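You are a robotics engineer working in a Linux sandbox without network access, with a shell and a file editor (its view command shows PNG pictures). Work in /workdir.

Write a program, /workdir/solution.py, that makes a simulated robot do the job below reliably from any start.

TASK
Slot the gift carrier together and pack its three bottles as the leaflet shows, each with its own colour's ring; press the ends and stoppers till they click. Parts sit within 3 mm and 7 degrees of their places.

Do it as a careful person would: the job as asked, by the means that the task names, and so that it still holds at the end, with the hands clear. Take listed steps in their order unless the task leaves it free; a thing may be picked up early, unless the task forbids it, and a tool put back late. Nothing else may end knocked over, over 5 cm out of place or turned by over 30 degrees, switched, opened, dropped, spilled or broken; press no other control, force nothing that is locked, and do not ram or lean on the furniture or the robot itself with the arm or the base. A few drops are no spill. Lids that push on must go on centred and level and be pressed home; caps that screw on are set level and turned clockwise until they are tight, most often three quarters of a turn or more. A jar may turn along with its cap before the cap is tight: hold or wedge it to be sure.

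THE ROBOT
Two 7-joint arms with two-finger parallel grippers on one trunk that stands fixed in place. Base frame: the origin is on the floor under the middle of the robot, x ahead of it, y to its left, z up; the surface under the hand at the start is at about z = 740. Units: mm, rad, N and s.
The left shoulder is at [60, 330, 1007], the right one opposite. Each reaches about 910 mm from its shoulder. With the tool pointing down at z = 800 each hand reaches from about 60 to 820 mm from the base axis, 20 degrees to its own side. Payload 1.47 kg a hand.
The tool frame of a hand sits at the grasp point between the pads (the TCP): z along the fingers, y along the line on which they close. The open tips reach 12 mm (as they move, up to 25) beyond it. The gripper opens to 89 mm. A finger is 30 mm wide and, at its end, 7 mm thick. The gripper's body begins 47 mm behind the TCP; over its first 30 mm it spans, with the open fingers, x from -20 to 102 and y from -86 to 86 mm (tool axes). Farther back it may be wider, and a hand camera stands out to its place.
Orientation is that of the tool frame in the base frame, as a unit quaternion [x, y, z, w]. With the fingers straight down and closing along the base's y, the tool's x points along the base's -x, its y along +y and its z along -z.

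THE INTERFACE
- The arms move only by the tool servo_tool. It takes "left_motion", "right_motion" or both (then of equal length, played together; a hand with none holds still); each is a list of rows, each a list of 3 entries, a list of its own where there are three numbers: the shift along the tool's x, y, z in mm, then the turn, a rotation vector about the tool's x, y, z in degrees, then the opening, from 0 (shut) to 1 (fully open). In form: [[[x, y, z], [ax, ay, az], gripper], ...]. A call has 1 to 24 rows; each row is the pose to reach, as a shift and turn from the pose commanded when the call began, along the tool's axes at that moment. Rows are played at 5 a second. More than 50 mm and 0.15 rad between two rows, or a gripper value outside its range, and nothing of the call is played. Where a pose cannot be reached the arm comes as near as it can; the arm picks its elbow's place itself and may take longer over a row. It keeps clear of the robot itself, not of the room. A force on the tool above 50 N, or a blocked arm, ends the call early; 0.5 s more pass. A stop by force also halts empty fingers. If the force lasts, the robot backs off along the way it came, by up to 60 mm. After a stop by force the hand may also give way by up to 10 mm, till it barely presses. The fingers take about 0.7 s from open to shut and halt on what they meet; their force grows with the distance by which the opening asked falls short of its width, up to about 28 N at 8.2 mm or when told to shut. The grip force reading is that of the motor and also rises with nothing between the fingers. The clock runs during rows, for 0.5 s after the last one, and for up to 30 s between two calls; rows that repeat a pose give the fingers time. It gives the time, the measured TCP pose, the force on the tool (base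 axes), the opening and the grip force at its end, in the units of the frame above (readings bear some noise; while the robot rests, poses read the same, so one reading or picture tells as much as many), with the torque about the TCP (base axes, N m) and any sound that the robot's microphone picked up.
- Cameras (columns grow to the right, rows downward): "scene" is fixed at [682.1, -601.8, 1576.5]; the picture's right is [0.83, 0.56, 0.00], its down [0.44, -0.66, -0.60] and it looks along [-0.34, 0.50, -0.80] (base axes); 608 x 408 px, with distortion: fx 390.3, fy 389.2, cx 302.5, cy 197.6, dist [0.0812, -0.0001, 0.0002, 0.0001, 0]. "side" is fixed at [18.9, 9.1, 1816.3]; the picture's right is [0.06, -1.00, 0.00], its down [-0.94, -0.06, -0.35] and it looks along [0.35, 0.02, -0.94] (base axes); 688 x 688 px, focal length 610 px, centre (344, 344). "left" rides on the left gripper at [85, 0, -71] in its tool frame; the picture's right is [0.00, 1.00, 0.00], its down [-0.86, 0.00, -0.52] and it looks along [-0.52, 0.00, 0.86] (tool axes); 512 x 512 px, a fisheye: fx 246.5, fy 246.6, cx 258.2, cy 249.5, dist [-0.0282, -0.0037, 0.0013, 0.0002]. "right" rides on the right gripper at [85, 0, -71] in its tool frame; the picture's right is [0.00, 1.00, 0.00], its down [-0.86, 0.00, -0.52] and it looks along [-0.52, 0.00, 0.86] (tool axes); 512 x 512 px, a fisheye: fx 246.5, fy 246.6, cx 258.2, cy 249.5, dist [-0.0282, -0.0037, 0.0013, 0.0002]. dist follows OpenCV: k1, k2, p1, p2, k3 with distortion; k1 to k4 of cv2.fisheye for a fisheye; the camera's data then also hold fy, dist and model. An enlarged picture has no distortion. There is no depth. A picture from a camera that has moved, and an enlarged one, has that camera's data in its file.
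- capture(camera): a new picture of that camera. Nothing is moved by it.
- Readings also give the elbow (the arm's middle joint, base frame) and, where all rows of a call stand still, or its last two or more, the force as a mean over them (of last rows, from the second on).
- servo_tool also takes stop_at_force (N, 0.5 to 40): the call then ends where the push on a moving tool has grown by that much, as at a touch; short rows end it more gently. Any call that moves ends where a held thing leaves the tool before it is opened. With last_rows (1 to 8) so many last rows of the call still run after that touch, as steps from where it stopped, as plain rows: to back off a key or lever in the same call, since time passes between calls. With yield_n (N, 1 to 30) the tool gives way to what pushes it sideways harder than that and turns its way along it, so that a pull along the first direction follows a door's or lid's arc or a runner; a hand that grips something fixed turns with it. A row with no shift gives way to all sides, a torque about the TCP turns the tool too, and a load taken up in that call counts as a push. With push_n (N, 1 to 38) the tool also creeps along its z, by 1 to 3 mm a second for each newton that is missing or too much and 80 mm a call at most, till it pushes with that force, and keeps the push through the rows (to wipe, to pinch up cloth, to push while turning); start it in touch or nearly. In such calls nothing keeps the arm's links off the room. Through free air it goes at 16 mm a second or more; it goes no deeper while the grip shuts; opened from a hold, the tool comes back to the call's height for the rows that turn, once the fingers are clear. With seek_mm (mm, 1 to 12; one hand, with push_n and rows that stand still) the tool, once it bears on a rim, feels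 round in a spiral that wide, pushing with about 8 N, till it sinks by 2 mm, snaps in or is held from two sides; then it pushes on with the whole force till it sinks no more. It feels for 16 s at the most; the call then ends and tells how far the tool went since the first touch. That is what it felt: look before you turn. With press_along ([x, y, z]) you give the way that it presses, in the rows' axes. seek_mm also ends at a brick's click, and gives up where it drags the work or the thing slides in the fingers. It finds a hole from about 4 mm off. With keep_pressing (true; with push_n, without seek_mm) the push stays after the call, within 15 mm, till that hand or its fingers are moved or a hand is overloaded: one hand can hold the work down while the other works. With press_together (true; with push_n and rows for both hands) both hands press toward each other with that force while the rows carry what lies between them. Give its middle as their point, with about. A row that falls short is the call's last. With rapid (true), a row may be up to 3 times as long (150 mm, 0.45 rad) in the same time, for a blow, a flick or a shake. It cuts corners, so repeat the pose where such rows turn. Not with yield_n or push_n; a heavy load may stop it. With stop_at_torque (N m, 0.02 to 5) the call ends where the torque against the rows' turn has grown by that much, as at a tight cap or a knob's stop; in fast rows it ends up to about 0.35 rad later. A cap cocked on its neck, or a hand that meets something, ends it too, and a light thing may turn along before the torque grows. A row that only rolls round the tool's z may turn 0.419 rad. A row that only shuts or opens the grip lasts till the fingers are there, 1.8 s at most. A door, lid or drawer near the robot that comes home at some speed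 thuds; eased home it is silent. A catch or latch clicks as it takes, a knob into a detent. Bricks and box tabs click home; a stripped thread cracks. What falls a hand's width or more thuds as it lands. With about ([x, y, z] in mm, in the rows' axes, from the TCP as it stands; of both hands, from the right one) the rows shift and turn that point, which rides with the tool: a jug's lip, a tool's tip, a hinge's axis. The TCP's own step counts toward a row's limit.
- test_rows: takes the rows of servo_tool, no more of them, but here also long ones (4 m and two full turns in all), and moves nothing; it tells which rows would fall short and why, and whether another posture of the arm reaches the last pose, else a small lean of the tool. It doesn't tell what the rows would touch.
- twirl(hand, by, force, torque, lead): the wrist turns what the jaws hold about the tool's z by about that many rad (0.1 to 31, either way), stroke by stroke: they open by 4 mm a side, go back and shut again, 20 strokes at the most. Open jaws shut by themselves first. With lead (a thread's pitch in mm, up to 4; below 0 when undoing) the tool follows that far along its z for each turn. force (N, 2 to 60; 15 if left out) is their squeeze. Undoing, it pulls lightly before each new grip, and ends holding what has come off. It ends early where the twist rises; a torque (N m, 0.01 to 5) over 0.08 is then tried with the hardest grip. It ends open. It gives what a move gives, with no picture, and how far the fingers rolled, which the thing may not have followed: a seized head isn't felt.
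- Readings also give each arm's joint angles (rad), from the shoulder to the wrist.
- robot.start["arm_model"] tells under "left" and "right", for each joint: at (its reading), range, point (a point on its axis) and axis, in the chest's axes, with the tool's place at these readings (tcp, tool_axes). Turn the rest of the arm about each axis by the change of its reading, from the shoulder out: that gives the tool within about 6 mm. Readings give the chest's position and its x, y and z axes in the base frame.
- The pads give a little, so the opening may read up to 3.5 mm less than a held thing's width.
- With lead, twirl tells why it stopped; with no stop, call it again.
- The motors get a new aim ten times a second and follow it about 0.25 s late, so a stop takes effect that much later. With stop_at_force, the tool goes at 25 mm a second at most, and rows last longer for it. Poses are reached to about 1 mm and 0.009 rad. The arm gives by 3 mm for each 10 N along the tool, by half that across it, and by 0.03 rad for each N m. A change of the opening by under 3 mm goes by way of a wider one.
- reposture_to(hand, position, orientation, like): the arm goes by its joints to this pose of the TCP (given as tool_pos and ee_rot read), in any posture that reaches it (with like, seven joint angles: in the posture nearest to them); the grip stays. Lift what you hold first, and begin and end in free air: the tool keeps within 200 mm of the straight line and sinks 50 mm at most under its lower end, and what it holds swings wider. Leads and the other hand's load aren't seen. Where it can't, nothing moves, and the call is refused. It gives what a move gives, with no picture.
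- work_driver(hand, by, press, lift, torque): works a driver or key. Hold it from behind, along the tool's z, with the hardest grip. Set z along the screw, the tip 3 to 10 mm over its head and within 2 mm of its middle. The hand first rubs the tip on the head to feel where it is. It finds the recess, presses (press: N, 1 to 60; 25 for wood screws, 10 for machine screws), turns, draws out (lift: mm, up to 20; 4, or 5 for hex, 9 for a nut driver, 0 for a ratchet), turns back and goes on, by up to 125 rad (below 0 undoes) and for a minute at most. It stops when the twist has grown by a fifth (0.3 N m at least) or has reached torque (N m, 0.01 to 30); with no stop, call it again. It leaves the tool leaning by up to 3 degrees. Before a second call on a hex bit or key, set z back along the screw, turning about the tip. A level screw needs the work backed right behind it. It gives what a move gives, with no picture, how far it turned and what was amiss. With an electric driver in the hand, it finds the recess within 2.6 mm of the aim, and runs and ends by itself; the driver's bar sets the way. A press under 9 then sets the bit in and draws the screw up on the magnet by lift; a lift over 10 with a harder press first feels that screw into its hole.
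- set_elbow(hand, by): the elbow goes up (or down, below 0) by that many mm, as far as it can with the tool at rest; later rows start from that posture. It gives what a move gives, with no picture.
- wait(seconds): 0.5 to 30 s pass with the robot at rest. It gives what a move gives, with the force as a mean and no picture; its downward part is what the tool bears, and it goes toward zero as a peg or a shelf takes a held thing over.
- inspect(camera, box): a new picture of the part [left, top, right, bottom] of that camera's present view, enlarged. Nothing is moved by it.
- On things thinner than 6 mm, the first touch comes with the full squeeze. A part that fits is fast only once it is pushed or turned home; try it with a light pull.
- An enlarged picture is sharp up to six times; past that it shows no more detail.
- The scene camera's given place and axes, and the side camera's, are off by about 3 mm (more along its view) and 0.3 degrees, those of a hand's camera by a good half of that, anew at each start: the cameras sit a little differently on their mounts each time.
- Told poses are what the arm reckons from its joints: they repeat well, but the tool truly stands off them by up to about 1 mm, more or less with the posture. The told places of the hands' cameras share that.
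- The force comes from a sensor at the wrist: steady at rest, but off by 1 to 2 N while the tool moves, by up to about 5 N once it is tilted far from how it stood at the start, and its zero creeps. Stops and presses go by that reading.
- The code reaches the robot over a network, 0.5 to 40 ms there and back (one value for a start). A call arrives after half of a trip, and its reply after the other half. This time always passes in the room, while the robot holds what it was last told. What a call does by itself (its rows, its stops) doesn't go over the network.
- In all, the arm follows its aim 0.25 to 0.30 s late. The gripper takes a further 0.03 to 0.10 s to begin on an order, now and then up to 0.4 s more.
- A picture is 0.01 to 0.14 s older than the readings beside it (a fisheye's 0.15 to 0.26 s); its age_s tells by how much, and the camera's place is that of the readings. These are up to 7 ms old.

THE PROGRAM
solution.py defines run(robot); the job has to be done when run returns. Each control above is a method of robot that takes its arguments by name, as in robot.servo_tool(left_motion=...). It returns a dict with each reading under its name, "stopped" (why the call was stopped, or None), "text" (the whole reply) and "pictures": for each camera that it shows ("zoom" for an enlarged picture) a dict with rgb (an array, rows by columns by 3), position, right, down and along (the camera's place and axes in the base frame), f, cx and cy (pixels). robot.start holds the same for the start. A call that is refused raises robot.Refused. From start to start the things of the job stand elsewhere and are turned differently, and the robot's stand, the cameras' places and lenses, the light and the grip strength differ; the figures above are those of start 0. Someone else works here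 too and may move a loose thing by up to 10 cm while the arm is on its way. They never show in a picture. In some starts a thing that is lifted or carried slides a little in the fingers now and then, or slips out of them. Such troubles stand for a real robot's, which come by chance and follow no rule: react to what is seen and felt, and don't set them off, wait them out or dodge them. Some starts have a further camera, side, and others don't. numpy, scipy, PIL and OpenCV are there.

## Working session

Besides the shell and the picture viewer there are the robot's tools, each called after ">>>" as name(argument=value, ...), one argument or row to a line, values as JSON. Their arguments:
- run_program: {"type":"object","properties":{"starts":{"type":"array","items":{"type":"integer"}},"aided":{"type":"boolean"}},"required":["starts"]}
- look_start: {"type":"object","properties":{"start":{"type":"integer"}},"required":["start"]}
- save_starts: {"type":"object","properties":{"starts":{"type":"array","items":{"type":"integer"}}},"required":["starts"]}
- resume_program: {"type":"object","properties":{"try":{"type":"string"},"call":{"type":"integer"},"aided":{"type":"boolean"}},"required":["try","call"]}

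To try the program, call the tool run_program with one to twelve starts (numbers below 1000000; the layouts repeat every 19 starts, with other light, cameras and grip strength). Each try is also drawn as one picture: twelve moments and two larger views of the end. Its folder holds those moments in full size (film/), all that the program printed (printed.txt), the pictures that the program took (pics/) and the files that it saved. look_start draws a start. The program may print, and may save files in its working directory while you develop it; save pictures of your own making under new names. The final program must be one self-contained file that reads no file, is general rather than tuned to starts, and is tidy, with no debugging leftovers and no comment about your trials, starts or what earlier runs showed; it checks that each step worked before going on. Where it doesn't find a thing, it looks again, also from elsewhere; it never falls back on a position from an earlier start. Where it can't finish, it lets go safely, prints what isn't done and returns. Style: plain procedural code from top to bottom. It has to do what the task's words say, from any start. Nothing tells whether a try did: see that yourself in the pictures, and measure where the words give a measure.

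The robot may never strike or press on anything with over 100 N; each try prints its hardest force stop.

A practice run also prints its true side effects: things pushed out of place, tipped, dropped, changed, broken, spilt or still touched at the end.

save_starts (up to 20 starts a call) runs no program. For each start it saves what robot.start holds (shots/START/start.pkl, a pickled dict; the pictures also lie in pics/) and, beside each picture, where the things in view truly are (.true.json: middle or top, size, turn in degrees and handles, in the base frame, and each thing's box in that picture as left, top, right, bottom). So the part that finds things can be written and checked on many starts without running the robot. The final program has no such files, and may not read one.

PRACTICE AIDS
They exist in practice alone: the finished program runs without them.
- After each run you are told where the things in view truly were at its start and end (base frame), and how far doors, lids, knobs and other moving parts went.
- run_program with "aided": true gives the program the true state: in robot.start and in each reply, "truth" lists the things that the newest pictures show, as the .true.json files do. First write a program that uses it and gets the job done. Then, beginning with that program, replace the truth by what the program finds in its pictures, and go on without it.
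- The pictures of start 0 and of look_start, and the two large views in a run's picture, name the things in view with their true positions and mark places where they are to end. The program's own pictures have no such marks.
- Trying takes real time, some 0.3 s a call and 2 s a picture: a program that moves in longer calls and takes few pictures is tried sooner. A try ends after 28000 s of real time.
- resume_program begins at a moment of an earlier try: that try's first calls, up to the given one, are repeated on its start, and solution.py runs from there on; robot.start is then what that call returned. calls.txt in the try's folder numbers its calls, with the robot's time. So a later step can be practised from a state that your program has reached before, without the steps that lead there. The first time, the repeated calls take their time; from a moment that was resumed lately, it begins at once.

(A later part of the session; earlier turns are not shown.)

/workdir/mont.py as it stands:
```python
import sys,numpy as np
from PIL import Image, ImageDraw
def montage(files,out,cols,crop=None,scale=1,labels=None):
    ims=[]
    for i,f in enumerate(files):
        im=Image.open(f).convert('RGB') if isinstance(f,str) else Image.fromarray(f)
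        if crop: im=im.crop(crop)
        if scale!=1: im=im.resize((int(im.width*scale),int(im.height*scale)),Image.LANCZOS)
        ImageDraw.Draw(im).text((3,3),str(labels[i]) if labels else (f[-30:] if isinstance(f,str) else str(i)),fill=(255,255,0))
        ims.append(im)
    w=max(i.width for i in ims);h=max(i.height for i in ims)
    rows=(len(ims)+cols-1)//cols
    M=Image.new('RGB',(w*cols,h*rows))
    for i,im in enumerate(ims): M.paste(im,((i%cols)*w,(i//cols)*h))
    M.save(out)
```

>>> look_start(
  start=1,
)

```text
clock: 0.0
left_tool_pos: [444.7, 272.0, 1053.3]
left_ee_rot: [0.0, 1.0, 0.0, 0.0]
left_force: [0.0, 0.0, 0.0]
left_torque: [0.0, 0.0, 0.0]
left_grip_width: 88.8
left_grip_force: 0.1
left_joint angles: [1.203, -0.508, -0.838, 2.089, -0.374, 1.419, -2.649]
left_elbow: [56.0, 447.9, 1279.8]
right_tool_pos: [447.3, -116.9, 1047.9]
right_ee_rot: [0.0, 1.0, 0.0, 0.0]
right_force: [0.0, 0.0, 0.0]
right_torque: [0.0, 0.0, 0.0]
right_grip_width: 88.8
right_grip_force: 0.0
right_joint angles: [0.747, -0.129, -0.229, 1.948, -0.031, 1.321, -2.615]
right_elbow: [76.8, -330.1, 1304.0]
chest position: [0.1, -0.1, 1007.0]
chest axes: [[1.0, 0.0, 0.0], [0.0, 1.0, 0.0], [0.0, 0.0, 1.0]]
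pictures: runs/002_start1/pics/000_scene.png, runs/002_start1/pics/000_right.png, runs/002_start1/pics/000_left.png, runs/002_start1/pics/000_side.png
```

View /workdir/runs/002_start1/pics/000_side.png

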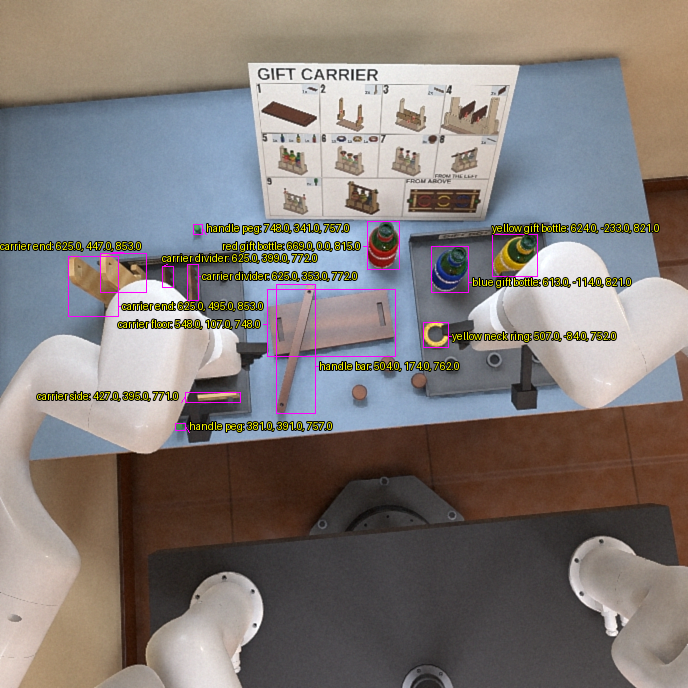

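```bash
cd /workdir; ls runs runs/*; cat > solution.py <<'E'
import numpy as np
from PIL import Image
def run(robot):
    r=robot.inspect(camera='side',box=[240,55,530,225])
    for i in range(4):
        for j in range(3):
            x=255+i*62; y=80+j*45
            robot.inspect(camera='side',box=[x-8,y-8,x+80,y+56])
    print([m for m in dir(robot) if not m.startswith('_')])
E
```

```text
runs:
002_start1

runs/002_start1:
pics
```

>>> run_program(
  starts=[1],
  aided=true,
)

```text
start 1: the program ran to its end; ended at 1 s after 13 calls; force stops 0; side effects: none; picture: runs/003_start1/film.png
truly, at the start (base frame, mm): carrier floor middle [548.0, 107.0, 748.0], turned -86.0 degrees; carrier side middle [427.0, 395.0, 771.0], turned -90.0 degrees; carrier divider middle [625.0, 399.0, 772.0], turned -90.0 degrees; handle peg middle [381.0, 391.0, 757.0], turned -133.0 degrees; carrier side middle [472.0, 395.0, 771.0], turned -90.0 degrees; carrier divider middle [625.0, 353.0, 772.0], turned -90.0 degrees; handle peg middle [748.0, 341.0, 757.0], turned 79.0 degrees; handle bar middle [504.0, 174.0, 762.0], turned -18.0 degrees; red gift bottle middle [669.0, 0.0, 815.0], turned -24.0 degrees; red neck ring middle [528.0, -182.0, 752.0], turned -149.0 degrees; yellow gift bottle middle [624.0, -233.0, 821.0], turned 68.0 degrees; yellow neck ring middle [507.0, -84.0, 752.0], turned -179.0 degrees; blue gift bottle middle [613.0, -114.0, 821.0], turned -180.0 degrees; blue neck ring middle [597.0, -386.0, 746.0], turned -40.0 degrees; carrier end middle [625.0, 495.0, 853.0], turned -90.0 degrees; carrier end middle [625.0, 447.0, 853.0], turned -90.0 degrees
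truly, at the end (base frame, mm): carrier floor middle [548.0, 107.0, 748.0], turned -86.0 degrees; carrier side middle [427.0, 395.0, 771.0], turned -90.0 degrees; carrier divider middle [625.0, 399.0, 772.0], turned -90.0 degrees; handle peg middle [381.0, 391.0, 757.0], turned -133.0 degrees; carrier side middle [472.0, 395.0, 771.0], turned -90.0 degrees; carrier divider middle [625.0, 353.0, 772.0], turned -90.0 degrees; handle peg middle [748.0, 341.0, 757.0], turned 79.0 degrees; handle bar middle [504.0, 174.0, 762.0], turned -18.0 degrees; red gift bottle middle [669.0, 0.0, 815.0], turned -24.0 degrees; red neck ring middle [528.0, -182.0, 752.0], turned -149.0 degrees; yellow gift bottle middle [624.0, -233.0, 821.0], turned 68.0 degrees; yellow neck ring middle [507.0, -84.0, 752.0], turned -179.0 degrees; blue gift bottle middle [613.0, -114.0, 821.0], turned -180.0 degrees; blue neck ring middle [597.0, -386.0, 746.0], turned -40.0 degrees; carrier end middle [625.0, 495.0, 853.0], turned -90.0 degrees; carrier end middle [625.0, 447.0, 853.0], turned -90.0 degrees
['Refused', 'start']
```

```bash
cd /workdir; ls runs/003_start1 runs/003_start1/pics; cat runs/003_start1/calls.txt | head; cat runs/003_start1/pics/001*.json
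```

```text
runs/003_start1:
calls.txt
film
film.png
pics
printed.txt
solution.py

runs/003_start1/pics:
000_left.json
000_left.png
000_right.json
000_right.png
000_scene.json
000_scene.png
000_side.json
000_side.png
001_zoom.json
001_zoom.png
002_zoom.json
002_zoom.png
003_zoom.json
003_zoom.png
004_zoom.json
004_zoom.png
005_zoom.json
005_zoom.png
006_zoom.json
006_zoom.png
007_zoom.json
007_zoom.png
008_zoom.json
008_zoom.png
009_zoom.json
009_zoom.png
010_zoom.json
010_zoom.png
011_zoom.json
011_zoom.png
012_zoom.json
012_zoom.png
013_zoom.json
013_zoom.png
1 0.1 s inspect
2 0.1 s inspect
3 0.2 s inspect
4 0.2 s inspect
5 0.3 s inspect
6 0.3 s inspect
7 0.4 s inspect
8 0.5 s inspect
9 0.5 s inspect
10 0.6 s inspect
{"position": [310.1, 104.8, 1867.0], "right": [-0.0945, -0.9955, 0.0], "down": [-0.9809, 0.0931, -0.171], "along": [0.1702, -0.0162, -0.9853], "f": 1457.0, "cx": 246.7, "cy": 816.1, "age_s": 0.03}
```

View /workdir/runs/003_start1/pics/001_zoom.png

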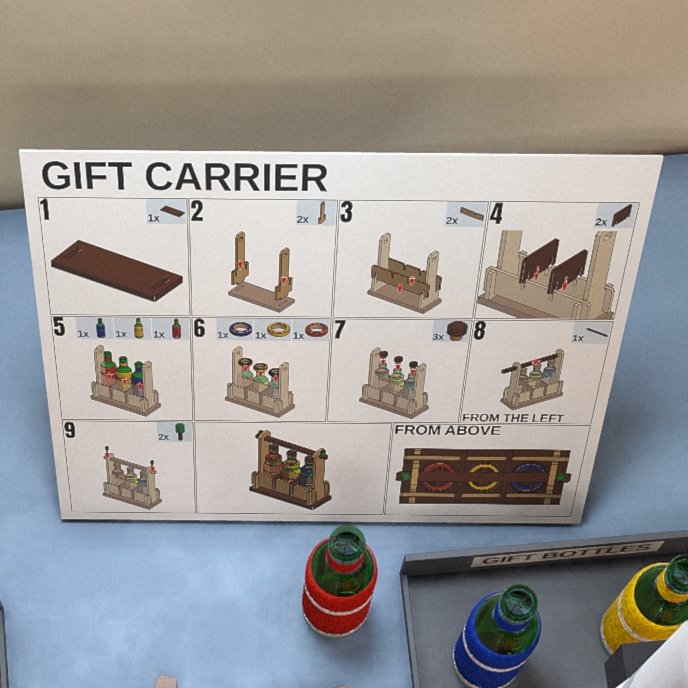

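```bash
cd /workdir; python3 -c "
from mont import *
montage([f'runs/003_start1/pics/{2+i*3+j:03d}_zoom.png' for j in range(3) for i in range(4)],'v/a.png',4,None,0.7)
print(Image.open('v/a.png').size)"
```

```text
(1924, 1443)
```

View /workdir/v/a.png

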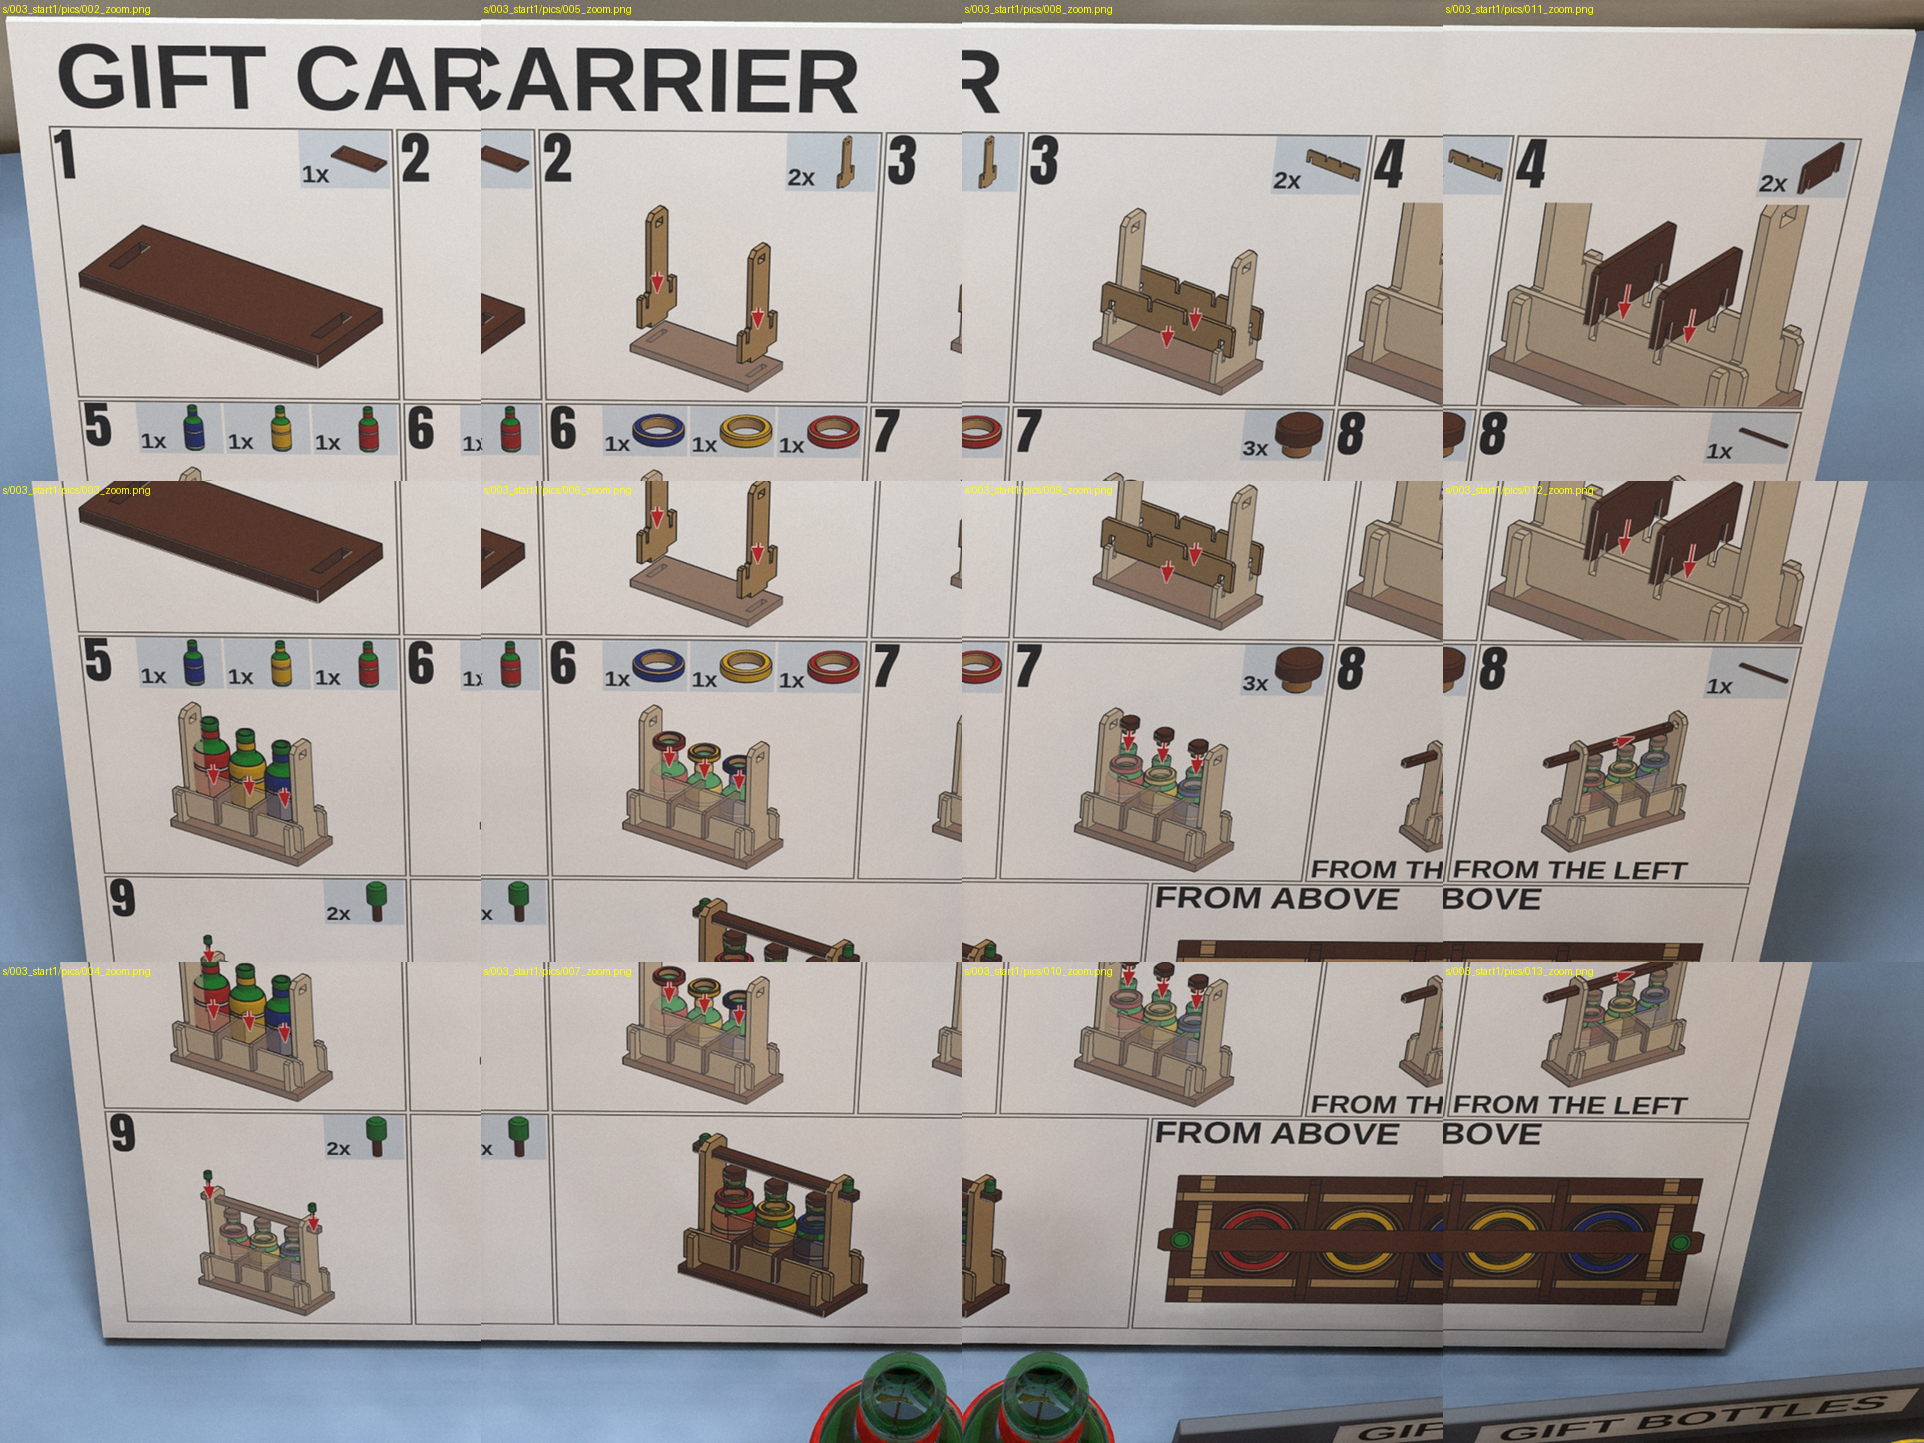

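```bash
cd /workdir; mkdir -p dev; cat > dev/base.py <<'E'
import numpy as np, cv2, time, pickle
from scipy.spatial.transform import Rotation as Rot
ST={}
def upd(r):
    for k,v in r.items():
        if k not in('pictures',): ST[k]=v
    return r
def pose(h): return np.array(ST[h+'_tool_pos'],float), Rot.from_quat(ST[h+'_ee_rot']).as_matrix()
DOWN=np.diag([-1.,1,-1])
def Rz(d): return Rot.from_euler('z',d,degrees=True).as_matrix()
def Ry(d): return Rot.from_euler('y',d,degrees=True).as_matrix()
def Rx(d): return Rot.from_euler('x',d,degrees=True).as_matrix()
G={'left':1.,'right':1.}
def go(robot,h,p,R,g=None,step=45,**kw):
    if g is not None: G[h]=g
    for it in range(5):
        p0,R0=pose(h)
        d=R0.T@(np.array(p,float)-p0); w=Rot.from_matrix(R0.T@R).as_rotvec()
        n=max(1,int(np.ceil(max(np.linalg.norm(d)/step,np.linalg.norm(w)/0.14))))
        m=min(n,23)
        rows=[[list(d*(i+1)/n),list(np.degrees(w)*(i+1)/n),G[h]] for i in range(m)]
        rows.append(rows[-1])
        r=upd(robot.servo_tool(**{h+'_motion':rows},**kw))
        if m==n or r['stopped']: break
    if r['stopped']: print('STOP',r['stopped'])
    return r
def look_pose(cam_at,target,yaw_hint=None):
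    a=np.array(target,float)-np.array(cam_at,float); a/=np.linalg.norm(a)
    r=np.cross([0,0,1.],a) if yaw_hint is None else np.array(yaw_hint,float)
    r=r-a*(r@a); r/=np.linalg.norm(r); d=np.cross(a,r)
    C=np.array([[0,1,0],[-.856,0,-.517],[-.517,0,.856]]).T
    R=np.array([r,d,a]).T@C.T
    R=Rot.from_matrix(R).as_matrix()
    return np.array(cam_at)-R@[85,0,-71],R
def proj(c,P):
    P=np.atleast_2d(P)-np.array(c['position'])
    x,y,z=P@np.array(c['right']),P@np.array(c['down']),P@np.array(c['along'])
    if c.get('model')=='fisheye':
        r=np.hypot(x,y)+1e-9; t=np.arctan2(r,z); k=c['dist']
        s=t*(1+k[0]*t**2+k[1]*t**4+k[2]*t**6+k[3]*t**8)/r
        return np.c_[c['f']*x*s+c['cx'],c['fy']*y*s+c['cy']]
    x=x/z;y=y/z
    if c.get('model')=='radial':
        k=c['dist'];r2=x*x+y*y;s=1+k[0]*r2+k[1]*r2**2+k[4]*r2**3
        x,y=x*s+2*k[2]*x*y+k[3]*(r2+2*x*x),y*s+k[2]*(r2+2*y*y)+2*k[3]*x*y
    return np.c_[c['f']*x+c['cx'],c.get('fy',c['f'])*y+c['cy']]
E
cat > dev/e1.py <<'E'
def run(robot):
    upd(robot.start)
    t=time.time()
    r=go(robot,'left',[425,250,1083],DOWN); print(r['text']); print(r.keys(), r['pictures'].keys()); print(time.time()-t)
    r=go(robot,'right',[400,-300,1050],DOWN)
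    r=robot.capture(camera='left'); print(r['text']);print(time.time()-t)
    for box in ([0,0,512,512],[106,50,406,350],[156,100,356,300],[300,100,400,200],[100,100,400,200]):
        r=robot.inspect(camera='left',box=box); print(r['text']); c=r['pictures']['zoom']; print({k:(v if k!='rgb' else v.shape) for k,v in c.items()});print(time.time()-t)
    r=robot.test_rows(left_motion=[[[-500,0,200],[0,0,0],1]]); print(r)
    r=go(robot,'left',[425,250,1083],DOWN,g=0.); robot.capture(camera='left');robot.inspect(camera='left',box=[156,250,356,450]); print(r['text'])
E
cat dev/base.py dev/e1.py > solution.py
```

```text
(no output)
```

>>> run_program(
  starts=[0],
  aided=true,
)

```text
start 0: the program ran to its end; ended at 4 s after 12 calls; force stops 0; side effects: none; picture: runs/004_start0/film.png
truly, at the start (base frame, mm): carrier floor middle [338.0, 83.0, 748.0], turned -81.0 degrees; carrier side middle [279.0, 368.0, 771.0], turned -92.0 degrees; carrier divider middle [477.0, 366.0, 772.0], turned -92.0 degrees; handle peg middle [528.0, 80.0, 757.0], turned 109.0 degrees; carrier side middle [324.0, 366.0, 771.0], turned -92.0 degrees; carrier divider middle [476.0, 320.0, 772.0], turned -92.0 degrees; handle peg middle [230.0, 145.0, 757.0], turned 160.0 degrees; handle bar middle [365.0, 64.0, 762.0], turned 56.0 degrees; red gift bottle middle [383.0, -297.0, 821.0], turned -130.0 degrees; red neck ring middle [381.0, -430.0, 746.0], turned -171.0 degrees; yellow gift bottle middle [480.0, -315.0, 821.0], turned -90.0 degrees; yellow neck ring middle [385.0, -155.0, 752.0], turned -90.0 degrees; blue gift bottle middle [480.0, -155.0, 821.0], turned -90.0 degrees; blue neck ring middle [602.0, -311.0, 746.0], turned 39.0 degrees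; carrier end middle [480.0, 462.0, 853.0], turned -92.0 degrees; carrier end middle [479.0, 414.0, 853.0], turned -92.0 degrees
truly, at the end (base frame, mm): carrier floor middle [338.0, 83.0, 748.0], turned -81.0 degrees; carrier side middle [279.0, 368.0, 771.0], turned -92.0 degrees; carrier divider middle [477.0, 366.0, 772.0], turned -92.0 degrees; handle peg middle [528.0, 80.0, 757.0], turned 109.0 degrees; carrier side middle [324.0, 366.0, 771.0], turned -92.0 degrees; carrier divider middle [476.0, 320.0, 772.0], turned -92.0 degrees; handle peg middle [230.0, 145.0, 757.0], turned 160.0 degrees; handle bar middle [365.0, 64.0, 762.0], turned 56.0 degrees; red gift bottle middle [383.0, -297.0, 821.0], turned -130.0 degrees; red neck ring middle [381.0, -430.0, 746.0], turned -171.0 degrees; yellow gift bottle middle [480.0, -315.0, 821.0], turned -90.0 degrees; yellow neck ring middle [385.0, -155.0, 752.0], turned -90.0 degrees; blue gift bottle middle [480.0, -155.0, 821.0], turned -90.0 degrees; blue neck ring middle [602.0, -311.0, 746.0], turned 39.0 degrees; carrier end middle [480.0, 462.0, 853.0], turned -92.0 degrees; carrier end middle [479.0, 414.0, 853.0], turned -92.0 degrees
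ame': 'carrier side', 'centre': [324.0, 366.0, 771.0], 'size': [224.0, 6.0, 50.0], 'yaw': -92.0, 'tilt': 0, 'foot_top_z': [746.0, 796.0]}, {'name': 'carrier divider', 'centre': [476.0, 320.0, 772.0], 'size': [6.0, 88.0, 52.0], 'yaw': -92.0, 'tilt': 0, 'foot_top_z': [746.0, 798.0]}, {'name': 'handle peg', 'centre': [230.0, 145.0, 757.0], 'size': [13.0, 13.0, 34.0], 'yaw': 160.0, 'tilt': 0, 'foot_top_z': [740.0, 774.0]}, {'name': 'handle bar', 'centre': [365.0, 64.0, 762.0], 'size': [240.0, 16.0, 12.0], 'yaw': 56.0, 'tilt': 0, 'foot_top_z': [756.0, 768.0]}, {'name': 'red gift bottle', 'centre': [383.0, -297.0, 821.0], 'size': [54.0, 54.0, 150.0], 'yaw': -130.0, 'tilt': 0, 'foot_top_z': [746.0, 896.0]}, {'name': 'red neck ring', 'centre': [381.0, -430.0, 746.0], 'size': [46.0, 46.0, 12.0], 'yaw': -171.0, 'tilt': 0, 'foot_top_z': [740.0, 752.0]}, {'name': 'yellow gift bottle', 'centre': [480.0, -315.0, 821.0], 'size': [54.0, 54.0, 150.0], 'yaw': -90.0, 'tilt': 0, 'foot_top_z': [746.0, 896.0]}, {'name': 'yellow neck ring', 'centre': [385.0, -155.0, 752.0], 'size': [46.0, 46.0, 12.0], 'yaw': -90.0, 'tilt': 0, 'foot_top_z': [746.0, 758.0]}, {'name': 'blue gift bottle', 'centre': [480.0, -155.0, 821.0], 'size': [54.0, 54.0, 150.0], 'yaw': -90.0, 'tilt': 0, 'foot_top_z': [746.0, 896.0]}, {'name': 'blue neck ring', 'centre': [602.0, -311.0, 746.0], 'size': [46.0, 46.0, 12.0], 'yaw': 39.0, 'tilt': 0, 'foot_top_z': [740.0, 752.0]}, {'name': 'carrier end', 'centre': [480.0, 462.0, 853.0], 'size': [9.0, 92.0, 214.0], 'yaw': -92.0, 'tilt': 0, 'foot_top_z': [746.0, 960.0]}, {'name': 'carrier end', 'centre': [479.0, 414.0, 853.0], 'size': [9.0, 92.0, 214.0], 'yaw': -92.0, 'tilt': 0, 'foot_top_z': [746.0, 960.0]}], 'pictures': {}}
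clock: 4.5
left_tool_pos: [425.5, 250.6, 1082.7]
left_ee_rot: [-0.001, 1.0, 0.0, 0.0]
left_force: [0.4, -0.2, 0.2]
left_torque: [0.03, 0.07, 0.0]
left_grip_width: 0.0
left_grip_force: 22.6
left_joint angles: [0.616, -0.375, -0.325, 2.059, -0.119, 1.44, -2.812]
left_elbow: [20.2, 379.0, 1298.0]
right_tool_pos: [399.6, -300.4, 1050.1]
right_ee_rot: [-0.001, 1.0, 0.0, 0.0]
right_force: [-0.1, -0.4, -0.4]
right_torque: [0.07, -0.02, -0.01]
right_grip_width: 88.8
right_grip_force: 0.1
right_joint angles: [1.168, -0.742, -0.768, 2.22, -0.49, 1.511, -2.564]
right_elbow: [27.0, -501.0, 1248.0]
left joints allow a turn about the tool's z of: [0.349, -6.283]
chest position: [-0.0, 0.0, 1006.7]
chest axes: [[1.0, 0.0, 0.0], [0.0, 1.0, 0.0], [0.0, 0.0, 1.0]]
```

```bash
cd /workdir; d=$(ls -d runs/* | tail -1); cut -c1-600 $d/printed.txt | grep -v "^right_\|^chest"; ls $d/pics; cat $d/calls.txt
```

```text
clock: 1.2
left_tool_pos: [424.8, 249.5, 1083.0]
left_ee_rot: [0.0, 1.0, -0.001, 0.0]
left_force: [-0.3, -0.2, 0.5]
left_torque: [0.03, -0.04, 0.0]
left_grip_width: 88.8
left_grip_force: 0.1
left_joint angles: [0.618, -0.377, -0.323, 2.061, -0.117, 1.44, -2.81]
left_elbow: [19.1, 379.0, 1297.9]
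left joints allow a turn about the tool's z of: [0.349, -6.283]
dict_keys(['stopped', 'text', 'clock', 'left_tool_pos', 'left_ee_rot', 'left_force', 'left_torque', 'left_grip_width', 'left_grip_force', 'left_joint angles', 'left_elbow', 'right_tool_pos', 'right_ee_rot', 'right_force', 'right_torque', 'right_grip_width', 'right_grip_force', 'right_joint angles', 'right_elbow', "left joints allow a turn about the tool's z of", 'chest position', 'chest axes', 'truth', 'pictures']) dict_keys([])
0.7072300910949707
taken
2.716709852218628
0.48 times; it has an f, cx and cy of its own
{'position': array([ 339.9,  248.9, 1154.4]), 'right': array([-1.8e-03,  1.0e+00,  5.0e-04]), 'down': array([0.8561, 0.0013, 0.5167]), 'along': array([ 0.5167,  0.0014, -0.8561]), 'f': 119.4, 'cx': 255.8, 'cy': 255.8, 'age_s': 0.179, 'rgb': (512, 512, 3)}
3.443228006362915
1.00 times; it has an f, cx and cy of its own
{'position': array([ 339.9,  248.9, 1154.4]), 'right': array([-1.9e-03,  1.0e+00,  6.0e-04]), 'down': array([0.8561, 0.0013, 0.5167]), 'along': array([ 0.5167,  0.0015, -0.8561]), 'f': 245.7, 'cx': 261.8, 'cy': 364.0, 'age_s': 0.209, 'rgb': (512, 512, 3)}
4.183862686157227
2.04 times; it has an f, cx and cy of its own
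{'position': array([ 339.9,  248.9, 1154.4]), 'right': array([-1.9e-03,  1.0e+00,  6.0e-04]), 'down': array([0.8561, 0.0013, 0.5167]), 'along': array([ 0.5167,  0.0015, -0.8561]), 'f': 502.7, 'cx': 262.4, 'cy': 392.1, 'age_s': 0.206, 'rgb': (512, 512, 3)}
4.912330389022827
3.31 times; it has an f, cx and cy of its own
{'position': array([ 339.9,  248.9, 1154.4]), 'right': array([-2.e-03,  1.e+00,  6.e-04]), 'down': array([0.8561, 0.0013, 0.5167]), 'along': array([ 0.5167,  0.0016, -0.8561]), 'f': 815.9, 'cx': -137.6, 'cy': 679.7, 'age_s': 0.202, 'rgb': (512, 512, 3)}
5.556893587112427
1.21 times; it has an f, cx and cy of its own
{'position': array([ 339.9,  248.9, 1154.4]), 'right': array([-2.e-03,  1.e+00,  7.e-04]), 'down': array([0.8561, 0.0014, 0.5167]), 'along': array([ 0.5167,  0.0016, -0.8561]), 'f': 298.3, 'cx': 276.1, 'cy': 416.7, 'age_s': 0.199, 'rgb': (512, 512, 3)}
6.262467861175537
{'stopped': None, 'text': 'left hand would fall short: row 1 (row 1: joint 7 at its end (1 is at the shoulder); short by 187.0 mm and 0.0 rad; no clear posture reaches the last pose from here)', 'left hand would fall short': 'row 1 (row 1: joint 7 at its end (1 is at the shoulder); short by 187.0 mm and 0.0 rad; no clear posture reaches the last pose from here)', 'truth': [{'name': 'carrier floor', 'centre': [338.0, 83.0, 748.0], 'size': [224.0, 92.0, 16.0], 'yaw': -81.0, 'tilt': 0, 'foot_top_z': [740.0, 756.0]}, {'name': 'carrier side', 'centre': [279.0, 368.0, 771.0], 'size': [224.0, 6.0, 50
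clock: 4.5
left_tool_pos: [425.5, 250.6, 1082.7]
left_ee_rot: [-0.001, 1.0, 0.0, 0.0]
left_force: [0.4, -0.2, 0.2]
left_torque: [0.03, 0.07, 0.0]
left_grip_width: 0.0
left_grip_force: 22.6
left_joint angles: [0.616, -0.375, -0.325, 2.059, -0.119, 1.44, -2.812]
left_elbow: [20.2, 379.0, 1298.0]
left joints allow a turn about the tool's z of: [0.349, -6.283]
000_left.json
000_left.png
000_right.json
000_right.png
000_scene.json
000_scene.png
000_side.json
000_side.png
003_left.json
003_left.png
004_zoom.json
004_zoom.png
005_zoom.json
005_zoom.png
006_zoom.json
006_zoom.png
007_zoom.json
007_zoom.png
008_zoom.json
008_zoom.png
011_left.json
011_left.png
012_zoom.json
012_zoom.png
1 1.2 s servo_tool
2 2.7 s servo_tool
3 2.7 s capture
4 2.8 s inspect
5 2.8 s inspect
6 2.8 s inspect
7 2.9 s inspect
8 2.9 s inspect
9 2.9 s test_rows
10 4.5 s servo_tool
11 4.5 s capture
12 4.5 s inspect
```

```bash
cd /workdir; python3 -c "
from mont import *
import glob
montage(sorted(glob.glob('runs/004*/pics/00[3-7]*.png'))+sorted(glob.glob('runs/004*/pics/012*.png')),'v/a.png',3,None,1)"
```

```text
(no output)
```

View /workdir/v/a.png

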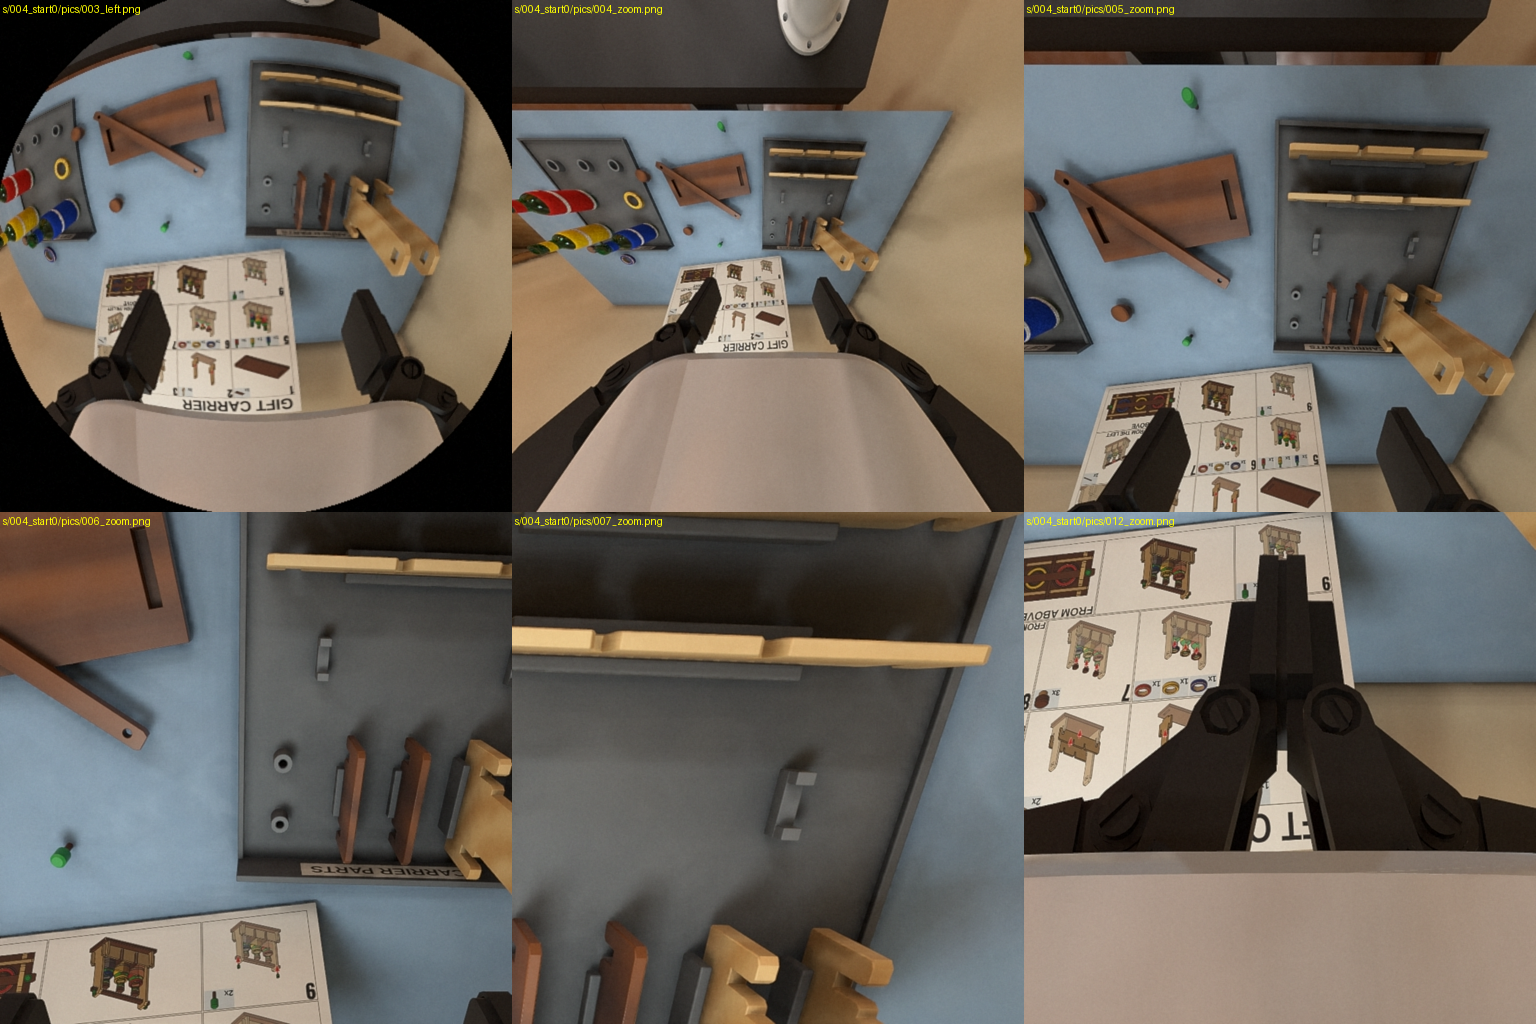

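```bash
cd /workdir; cat > dev/base.py <<'E'
import numpy as np, cv2, time, pickle
from scipy.spatial.transform import Rotation as Rot
ST={}; CMD={}; CAM={}
SH={'left':np.array([60,330.]),'right':np.array([60,-330.])}
def upd(r):
    for k,v in r.items():
        if k not in('pictures',): ST[k]=v
    return r
def pose(h): return np.array(ST[h+'_tool_pos'],float), Rot.from_quat(ST[h+'_ee_rot']).as_matrix()
DOWN=np.diag([-1.,1,-1])
def Rz(d): return Rot.from_euler('z',d,degrees=True).as_matrix()
def Ry(d): return Rot.from_euler('y',d,degrees=True).as_matrix()
def Rx(d): return Rot.from_euler('x',d,degrees=True).as_matrix()
def down(psi): return Rz(psi-180)@DOWN
def wrap(a): return (a+180)%360-180
G={'left':1.,'right':1.}
def init(robot):
    upd(robot.start)
    for h in G:
        CMD[h]=pose(h); G[h]=min(1,ST[h+'_grip_width']/88.8)
        if h in robot.start['pictures']:
            c=robot.start['pictures'][h]; CAM[h]=c
    if not CAM:
        for h in G: CAM[h]=robot.capture(camera=h)['pictures'][h]
def split(R):
    z=R[:,2]; ax=np.cross([0,0,-1.],z); s=np.linalg.norm(ax)
    tv=ax/s*np.arctan2(s,-z[2]) if s>1e-9 else np.zeros(3)
    Q=Rot.from_rotvec(tv).as_matrix().T@R
    return tv,np.degrees(np.arctan2(Q[1,0],Q[0,0]))
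def head(h,p): d=np.array(p[:2])-SH[h]; return np.degrees(np.arctan2(d[1],d[0]))
def go(robot,h,p,R,g=None,step=45,hold=1,**kw):
    if g is not None: G[h]=g
    p=np.array(p,float)
    p0,R0=CMD[h]; t0,y0=split(R0); t1,y1=split(R)
    j=np.degrees(ST[h+'_joint angles'][6])*(1 if h=='left' else -1)
    rel0=j+wrap(y0-head(h,p0)-j); y0=head(h,p0)+rel0
    y1=head(h,p)+wrap(y1-head(h,p))
    if abs(wrap(y1-y0))<25: y1=y0+wrap(y1-y0)
    n=max(1,int(np.ceil(max(np.linalg.norm(p-p0)/step,(np.linalg.norm(t1-t0)+abs(np.radians(y1-y0)))/0.14))))
    P=[(p0+(p-p0)*s,Rot.from_rotvec(t0+(t1-t0)*s).as_matrix()@down(y0+(y1-y0)*s)) for s in np.arange(1,n+1)/n]
    P+=[P[-1]]*hold
    for i in range(0,len(P),20):
        p0,R0=CMD[h]
        rows=[[list(R0.T@(q-p0)),list(Rot.from_matrix(R0.T@Q).as_rotvec(degrees=True)),G[h]] for q,Q in P[i:i+20]]
        r=upd(robot.servo_tool(**{h+'_motion':rows},**kw))
        CMD[h]=P[i:i+20][-1]
        e=np.linalg.norm(pose(h)[0]-CMD[h][0])
        if r['stopped'] or e>3:
            print('STOP',h,r['stopped'],round(e,1),[l for l in r['text'].split('\n') if not l.startswith(('left_','right_','chest','clock'))]); CMD[h]=pose(h); break
    return r
def grip(robot,h,g): return go(robot,h,*CMD[h],g=g,hold=3)
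def proj(c,P):
    P=np.atleast_2d(P)-np.array(c['position'])
    x,y,z=P@np.array(c['right']),P@np.array(c['down']),P@np.array(c['along'])
    if c.get('model')=='fisheye':
        r=np.hypot(x,y)+1e-9; t=np.arctan2(r,z); k=c['dist']
        s=t*(1+k[0]*t**2+k[1]*t**4+k[2]*t**6+k[3]*t**8)/r
        return np.c_[c['f']*x*s+c['cx'],c['fy']*y*s+c['cy']]
    x=x/z;y=y/z
    if c.get('model')=='radial':
        k=c['dist'];r2=x*x+y*y;s=1+k[0]*r2+k[1]*r2**2+k[4]*r2**3
        x,y=x*s+2*k[2]*x*y+k[3]*(r2+2*x*x),y*s+k[2]*(r2+2*y*y)+2*k[3]*x*y
    return np.c_[c['f']*x+c['cx'],c.get('fy',c['f'])*y+c['cy']]
CM=np.array([[0,1,0],[-.8561,0,-.5168],[-.5168,0,.8561]]).T
def camnow(h):
    p,R=pose(h); c=dict(CAM[h]); A=R@CM
    c.update(position=p+R@[85,0,-71.3],right=A[:,0],down=A[:,1],along=A[:,2]); return c
def zoom(robot,h,P,rad):
    c=camnow(h); P=np.array(P,float)
    u=proj(c,P)[0]; s=max(20,c['f']*rad/np.linalg.norm(P-c['position']))
    b=[int(np.clip(v,0,512)) for v in (u[0]-s,u[1]-s,u[0]+s,u[1]+s)]
    return robot.inspect(camera=h,box=b)['pictures']['zoom']
def things(robot,name): return sorted([t for t in robot.start['truth'] if name in t['name']],key=lambda t:t['centre'][1])
def st(h): return f"{h} pos {ST[h+'_tool_pos']} rot {ST[h+'_ee_rot']} F {ST[h+'_force']} T {ST[h+'_torque']} w {ST[h+'_grip_width']} gf {ST[h+'_grip_force']} j {ST[h+'_joint angles']} "+str([l for l in ST['text'].split('\n') if not l.startswith(('left_','right_','chest','left joints','right joints'))])
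E
cat > dev/e1.py <<'E'
def run(robot):
    init(robot)
    RV=Rx(45)@down(-90)
    go(robot,'right',[430,-150,1100],down(-90))
    go(robot,'right',[430,-60,1080],RV); print(st('right'))
    for name,zg,psi,H in (('end',945,-2,214),('divider',785,-2,52),('side',783,-92,50)):
        t=things(robot,'carrier '+name)[0]; c=t['centre']
        R=down(psi)
        go(robot,'left',[c[0],c[1],1080],R,g=0.3)
        go(robot,'left',[c[0],c[1],zg+40],R); robot.capture(camera='left')
        go(robot,'left',[c[0],c[1],zg],R,stop_at_force=8); print(st('left'))
        grip(robot,'left',0); print(st('left'))
        go(robot,'left',[c[0],c[1],zg+40],R,step=10); print(st('left'))
        robot.capture(camera='left')
        go(robot,'left',[c[0],c[1],1100],R)
        zz=1100 if name=='end' else 1000
        go(robot,'left',[430,110,1100],down(0));go(robot,'left',[430,110,zz],down(0)); print(st('left'))
        robot.capture(camera='right')
        if name=='end':
            for dz in (-10,-80,-130,-180): zoom(robot,'right',[430,110,zz+dz],55)
        if name=='divider': zoom(robot,'right',[430,110,zz-15],52); zoom(robot,'right',[430,110,zz+50],100)
        if name=='side':
            for dx in (-80,0,80): zoom(robot,'right',[430+dx,110,zz-15],50)
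        go(robot,'left',[430,110,1100],down(0))
        go(robot,'left',[c[0],c[1],1100],R)
        go(robot,'left',[c[0],c[1],zg+30],R)
        go(robot,'left',[c[0],c[1],zg],R,stop_at_force=6); print(st('left'))
        grip(robot,'left',0.3)
        go(robot,'left',[c[0],c[1],1080],R)
E
cat dev/base.py dev/e1.py > solution.py
```

```text
(no output)
```

>>> run_program(
  starts=[0],
  aided=true,
)

```text
start 0: the program ran to its end; ended at 92 s after 64 calls; force stops 0; side effects: none; picture: runs/005_start0/film.png
truly, at the start (base frame, mm): carrier floor middle [338.0, 83.0, 748.0], turned -81.0 degrees; carrier side middle [279.0, 368.0, 771.0], turned -92.0 degrees; carrier divider middle [477.0, 366.0, 772.0], turned -92.0 degrees; handle peg middle [528.0, 80.0, 757.0], turned 109.0 degrees; carrier side middle [324.0, 366.0, 771.0], turned -92.0 degrees; carrier divider middle [476.0, 320.0, 772.0], turned -92.0 degrees; handle peg middle [230.0, 145.0, 757.0], turned 160.0 degrees; handle bar middle [365.0, 64.0, 762.0], turned 56.0 degrees; red gift bottle middle [383.0, -297.0, 821.0], turned -130.0 degrees; red neck ring middle [381.0, -430.0, 746.0], turned -171.0 degrees; yellow gift bottle middle [480.0, -315.0, 821.0], turned -90.0 degrees; yellow neck ring middle [385.0, -155.0, 752.0], turned -90.0 degrees; blue gift bottle middle [480.0, -155.0, 821.0], turned -90.0 degrees; blue neck ring middle [602.0, -311.0, 746.0], turned 39.0 degrees; carrier end middle [480.0, 462.0, 853.0], turned -92.0 degrees; carrier end middle [479.0, 414.0, 853.0], turned -92.0 degrees
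truly, at the end (base frame, mm): carrier floor middle [338.0, 83.0, 748.0], turned -81.0 degrees; carrier side middle [279.0, 368.0, 771.0], turned -92.0 degrees; carrier divider middle [477.0, 366.0, 772.0], turned -92.0 degrees; handle peg middle [528.0, 80.0, 757.0], turned 109.0 degrees; carrier side middle [324.0, 367.0, 771.0], turned -92.0 degrees; carrier divider middle [475.0, 320.0, 772.0], turned -92.0 degrees; handle peg middle [230.0, 145.0, 757.0], turned 160.0 degrees; handle bar middle [365.0, 64.0, 762.0], turned 56.0 degrees; red gift bottle middle [383.0, -297.0, 821.0], turned -130.0 degrees; red neck ring middle [381.0, -430.0, 746.0], turned -171.0 degrees; yellow gift bottle middle [480.0, -315.0, 821.0], turned -90.0 degrees; yellow neck ring middle [385.0, -155.0, 752.0], turned -90.0 degrees; blue gift bottle middle [480.0, -155.0, 821.0], turned -90.0 degrees; blue neck ring middle [602.0, -311.0, 746.0], turned 39.0 degrees; carrier end middle [480.0, 462.0, 853.0], turned -92.0 degrees; carrier end middle [479.0, 414.0, 853.0], turned -92.0 degrees
36, -0.035, 1.021, -0.204] ['clock: 33.8']
left pos [475.7, 319.8, 785.2] rot [1.0, -0.018, -0.001, 0.001] F [-0.4, -0.2, 0.4] T [0.03, -0.05, 0.0] w 26.5 gf 0.1 j [0.168, 0.166, -0.14, 2.445, 0.047, 0.536, -0.047] ['clock: 42.2']
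left pos [475.7, 319.8, 785.2] rot [1.0, -0.017, -0.001, 0.001] F [-0.2, -0.1, 0.5] T [0.03, -0.03, 0.0] w 6.0 gf 26.5 j [0.168, 0.164, -0.14, 2.445, 0.047, 0.536, -0.047] ['clock: 44.0']
left pos [476.2, 319.6, 825.4] rot [1.0, -0.017, 0.0, 0.001] F [-0.1, -0.2, -0.3] T [0.03, -0.01, -0.01] w 6.0 gf 27.0 j [0.169, 0.061, -0.145, 2.424, 0.017, 0.658, -0.023] ['clock: 45.5']
left pos [430.6, 109.6, 1000.0] rot [1.0, 0.0, 0.0, 0.001] F [-0.2, -0.2, -0.1] T [0.03, -0.02, -0.01] w 6.0 gf 27.1 j [0.333, -0.152, 0.192, 2.107, 0.033, 1.183, 0.51] ['clock: 50.7']
left pos [475.8, 319.3, 785.4] rot [1.0, -0.016, 0.0, -0.001] F [-0.6, -0.6, 0.1] T [0.09, -0.1, 0.0] w 6.0 gf 27.1 j [0.12, 0.164, -0.093, 2.445, 0.026, 0.534, -0.026] ['clock: 57.9']
left pos [324.1, 365.2, 782.7] rot [-0.695, 0.719, 0.001, -0.001] F [0.1, -0.5, 0.2] T [0.07, 0.01, 0.0] w 26.8 gf 0.0 j [0.394, -0.325, -0.639, 2.948, -0.414, 0.494, -1.454] ['clock: 69.2']
left pos [324.2, 365.3, 783.7] rot [-0.695, 0.719, 0.001, -0.001] F [0.4, -0.2, 1.5] T [-0.07, 0.01, 0.03] w 6.0 gf 27.1 j [0.394, -0.328, -0.639, 2.948, -0.414, 0.497, -1.454] ['clock: 70.9']
left pos [323.9, 365.7, 823.3] rot [-0.695, 0.719, 0.001, -0.001] F [0.1, -0.6, -0.5] T [0.09, 0.03, 0.0] w 6.0 gf 27.4 j [0.377, -0.518, -0.602, 2.916, -0.442, 0.716, -1.422] ['clock: 72.5']
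left pos [430.2, 109.8, 999.9] rot [1.0, 0.0, -0.001, -0.001] F [0.0, -0.2, 0.0] T [0.04, -0.01, 0.0] w 6.0 gf 27.3 j [0.251, -0.154, 0.271, 2.105, 0.044, 1.187, 0.501] ['clock: 79.1']
STOP left stopped in row 2 (left hand): the force on the tool changed by as much as was asked; the commanded pose now lies on the row's line, as far along as the tool got 0.7 ["left joints allow a turn about the tool's z of: [2.094, -5.411]", "stopped in row 2 (left hand): the force on the tool changed by as much as was asked; the commanded pose now lies on the row's line, as far along as the tool got"]
left pos [324.0, 365.6, 783.6] rot [-0.695, 0.719, 0.0, 0.0] F [-0.3, -0.5, 0.8] T [-0.01, -0.01, -0.01] w 6.0 gf 27.6 j [0.389, -0.328, -0.635, 2.95, -0.414, 0.496, -1.454] ['clock: 87.9', "stopped in row 2 (left hand): the force on the tool changed by as much as was asked; the commanded pose now lies on the row's line, as far along as the tool got"]
```

```bash
cd /workdir; ls runs/005*/pics | grep png | tr '\n' ' '; cat > dev/vt.py <<'E'
import json,glob,numpy as np,cv2,sys
sys.path.insert(0,'/workdir'); sys.path.insert(0,'/workdir/dev')
from base import proj
from mont import montage
def load(f):
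    c=json.load(open(f.replace('.png','.json'))); c['rgb']=cv2.imread(f)[:,:,::-1].copy(); return c
def rect(c,o,u,v,ur,vr,res,grid=10):
    a=np.arange(ur[0],ur[1],res); b=np.arange(vr[1],vr[0],-res)
    A,B=np.meshgrid(a,b); P=np.array(o)+A[...,None]*np.array(u)+B[...,None]*np.array(v)
    q=proj(c,P.reshape(-1,3)).reshape(*A.shape,2).astype(np.float32)
    im=cv2.remap(c['rgb'],q[...,0],q[...,1],cv2.INTER_CUBIC)
    if grid:
        g=im.copy()
        for x in np.arange(np.ceil(ur[0]/grid)*grid,ur[1],grid):
            i=int(round((x-ur[0])/res)); cv2.line(g,(i,0),(i,im.shape[0]),(0,255,255),1); cv2.putText(im,f'{x:.0f}',(i+1,im.shape[0]-4),0,.4,(255,0,0),1)
        for y in np.arange(np.ceil(vr[0]/grid)*grid,vr[1],grid):
            i=int(round((vr[1]-y)/res)); cv2.line(g,(0,i),(im.shape[1],i),(0,255,255),1); cv2.putText(im,f'{y:.0f}',(1,i-2),0,.4,(255,0,0),1)
        im=cv2.addWeighted(im,.7,g,.3,0)
    return im
E
python3 -c "
from mont import *
import glob
montage(sorted(glob.glob('runs/005*/pics/*zoom.png')),'v/a.png',3,None,1)"
```

```text
000_left.png 000_right.png 000_scene.png 000_side.png 009_left.png 014_left.png 019_right.png 020_zoom.png 021_zoom.png 022_zoom.png 023_zoom.png 034_left.png 039_left.png 044_right.png 045_zoom.png 046_zoom.png 058_left.png 063_left.png 068_right.png 069_zoom.png 070_zoom.png 071_zoom.png 
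```

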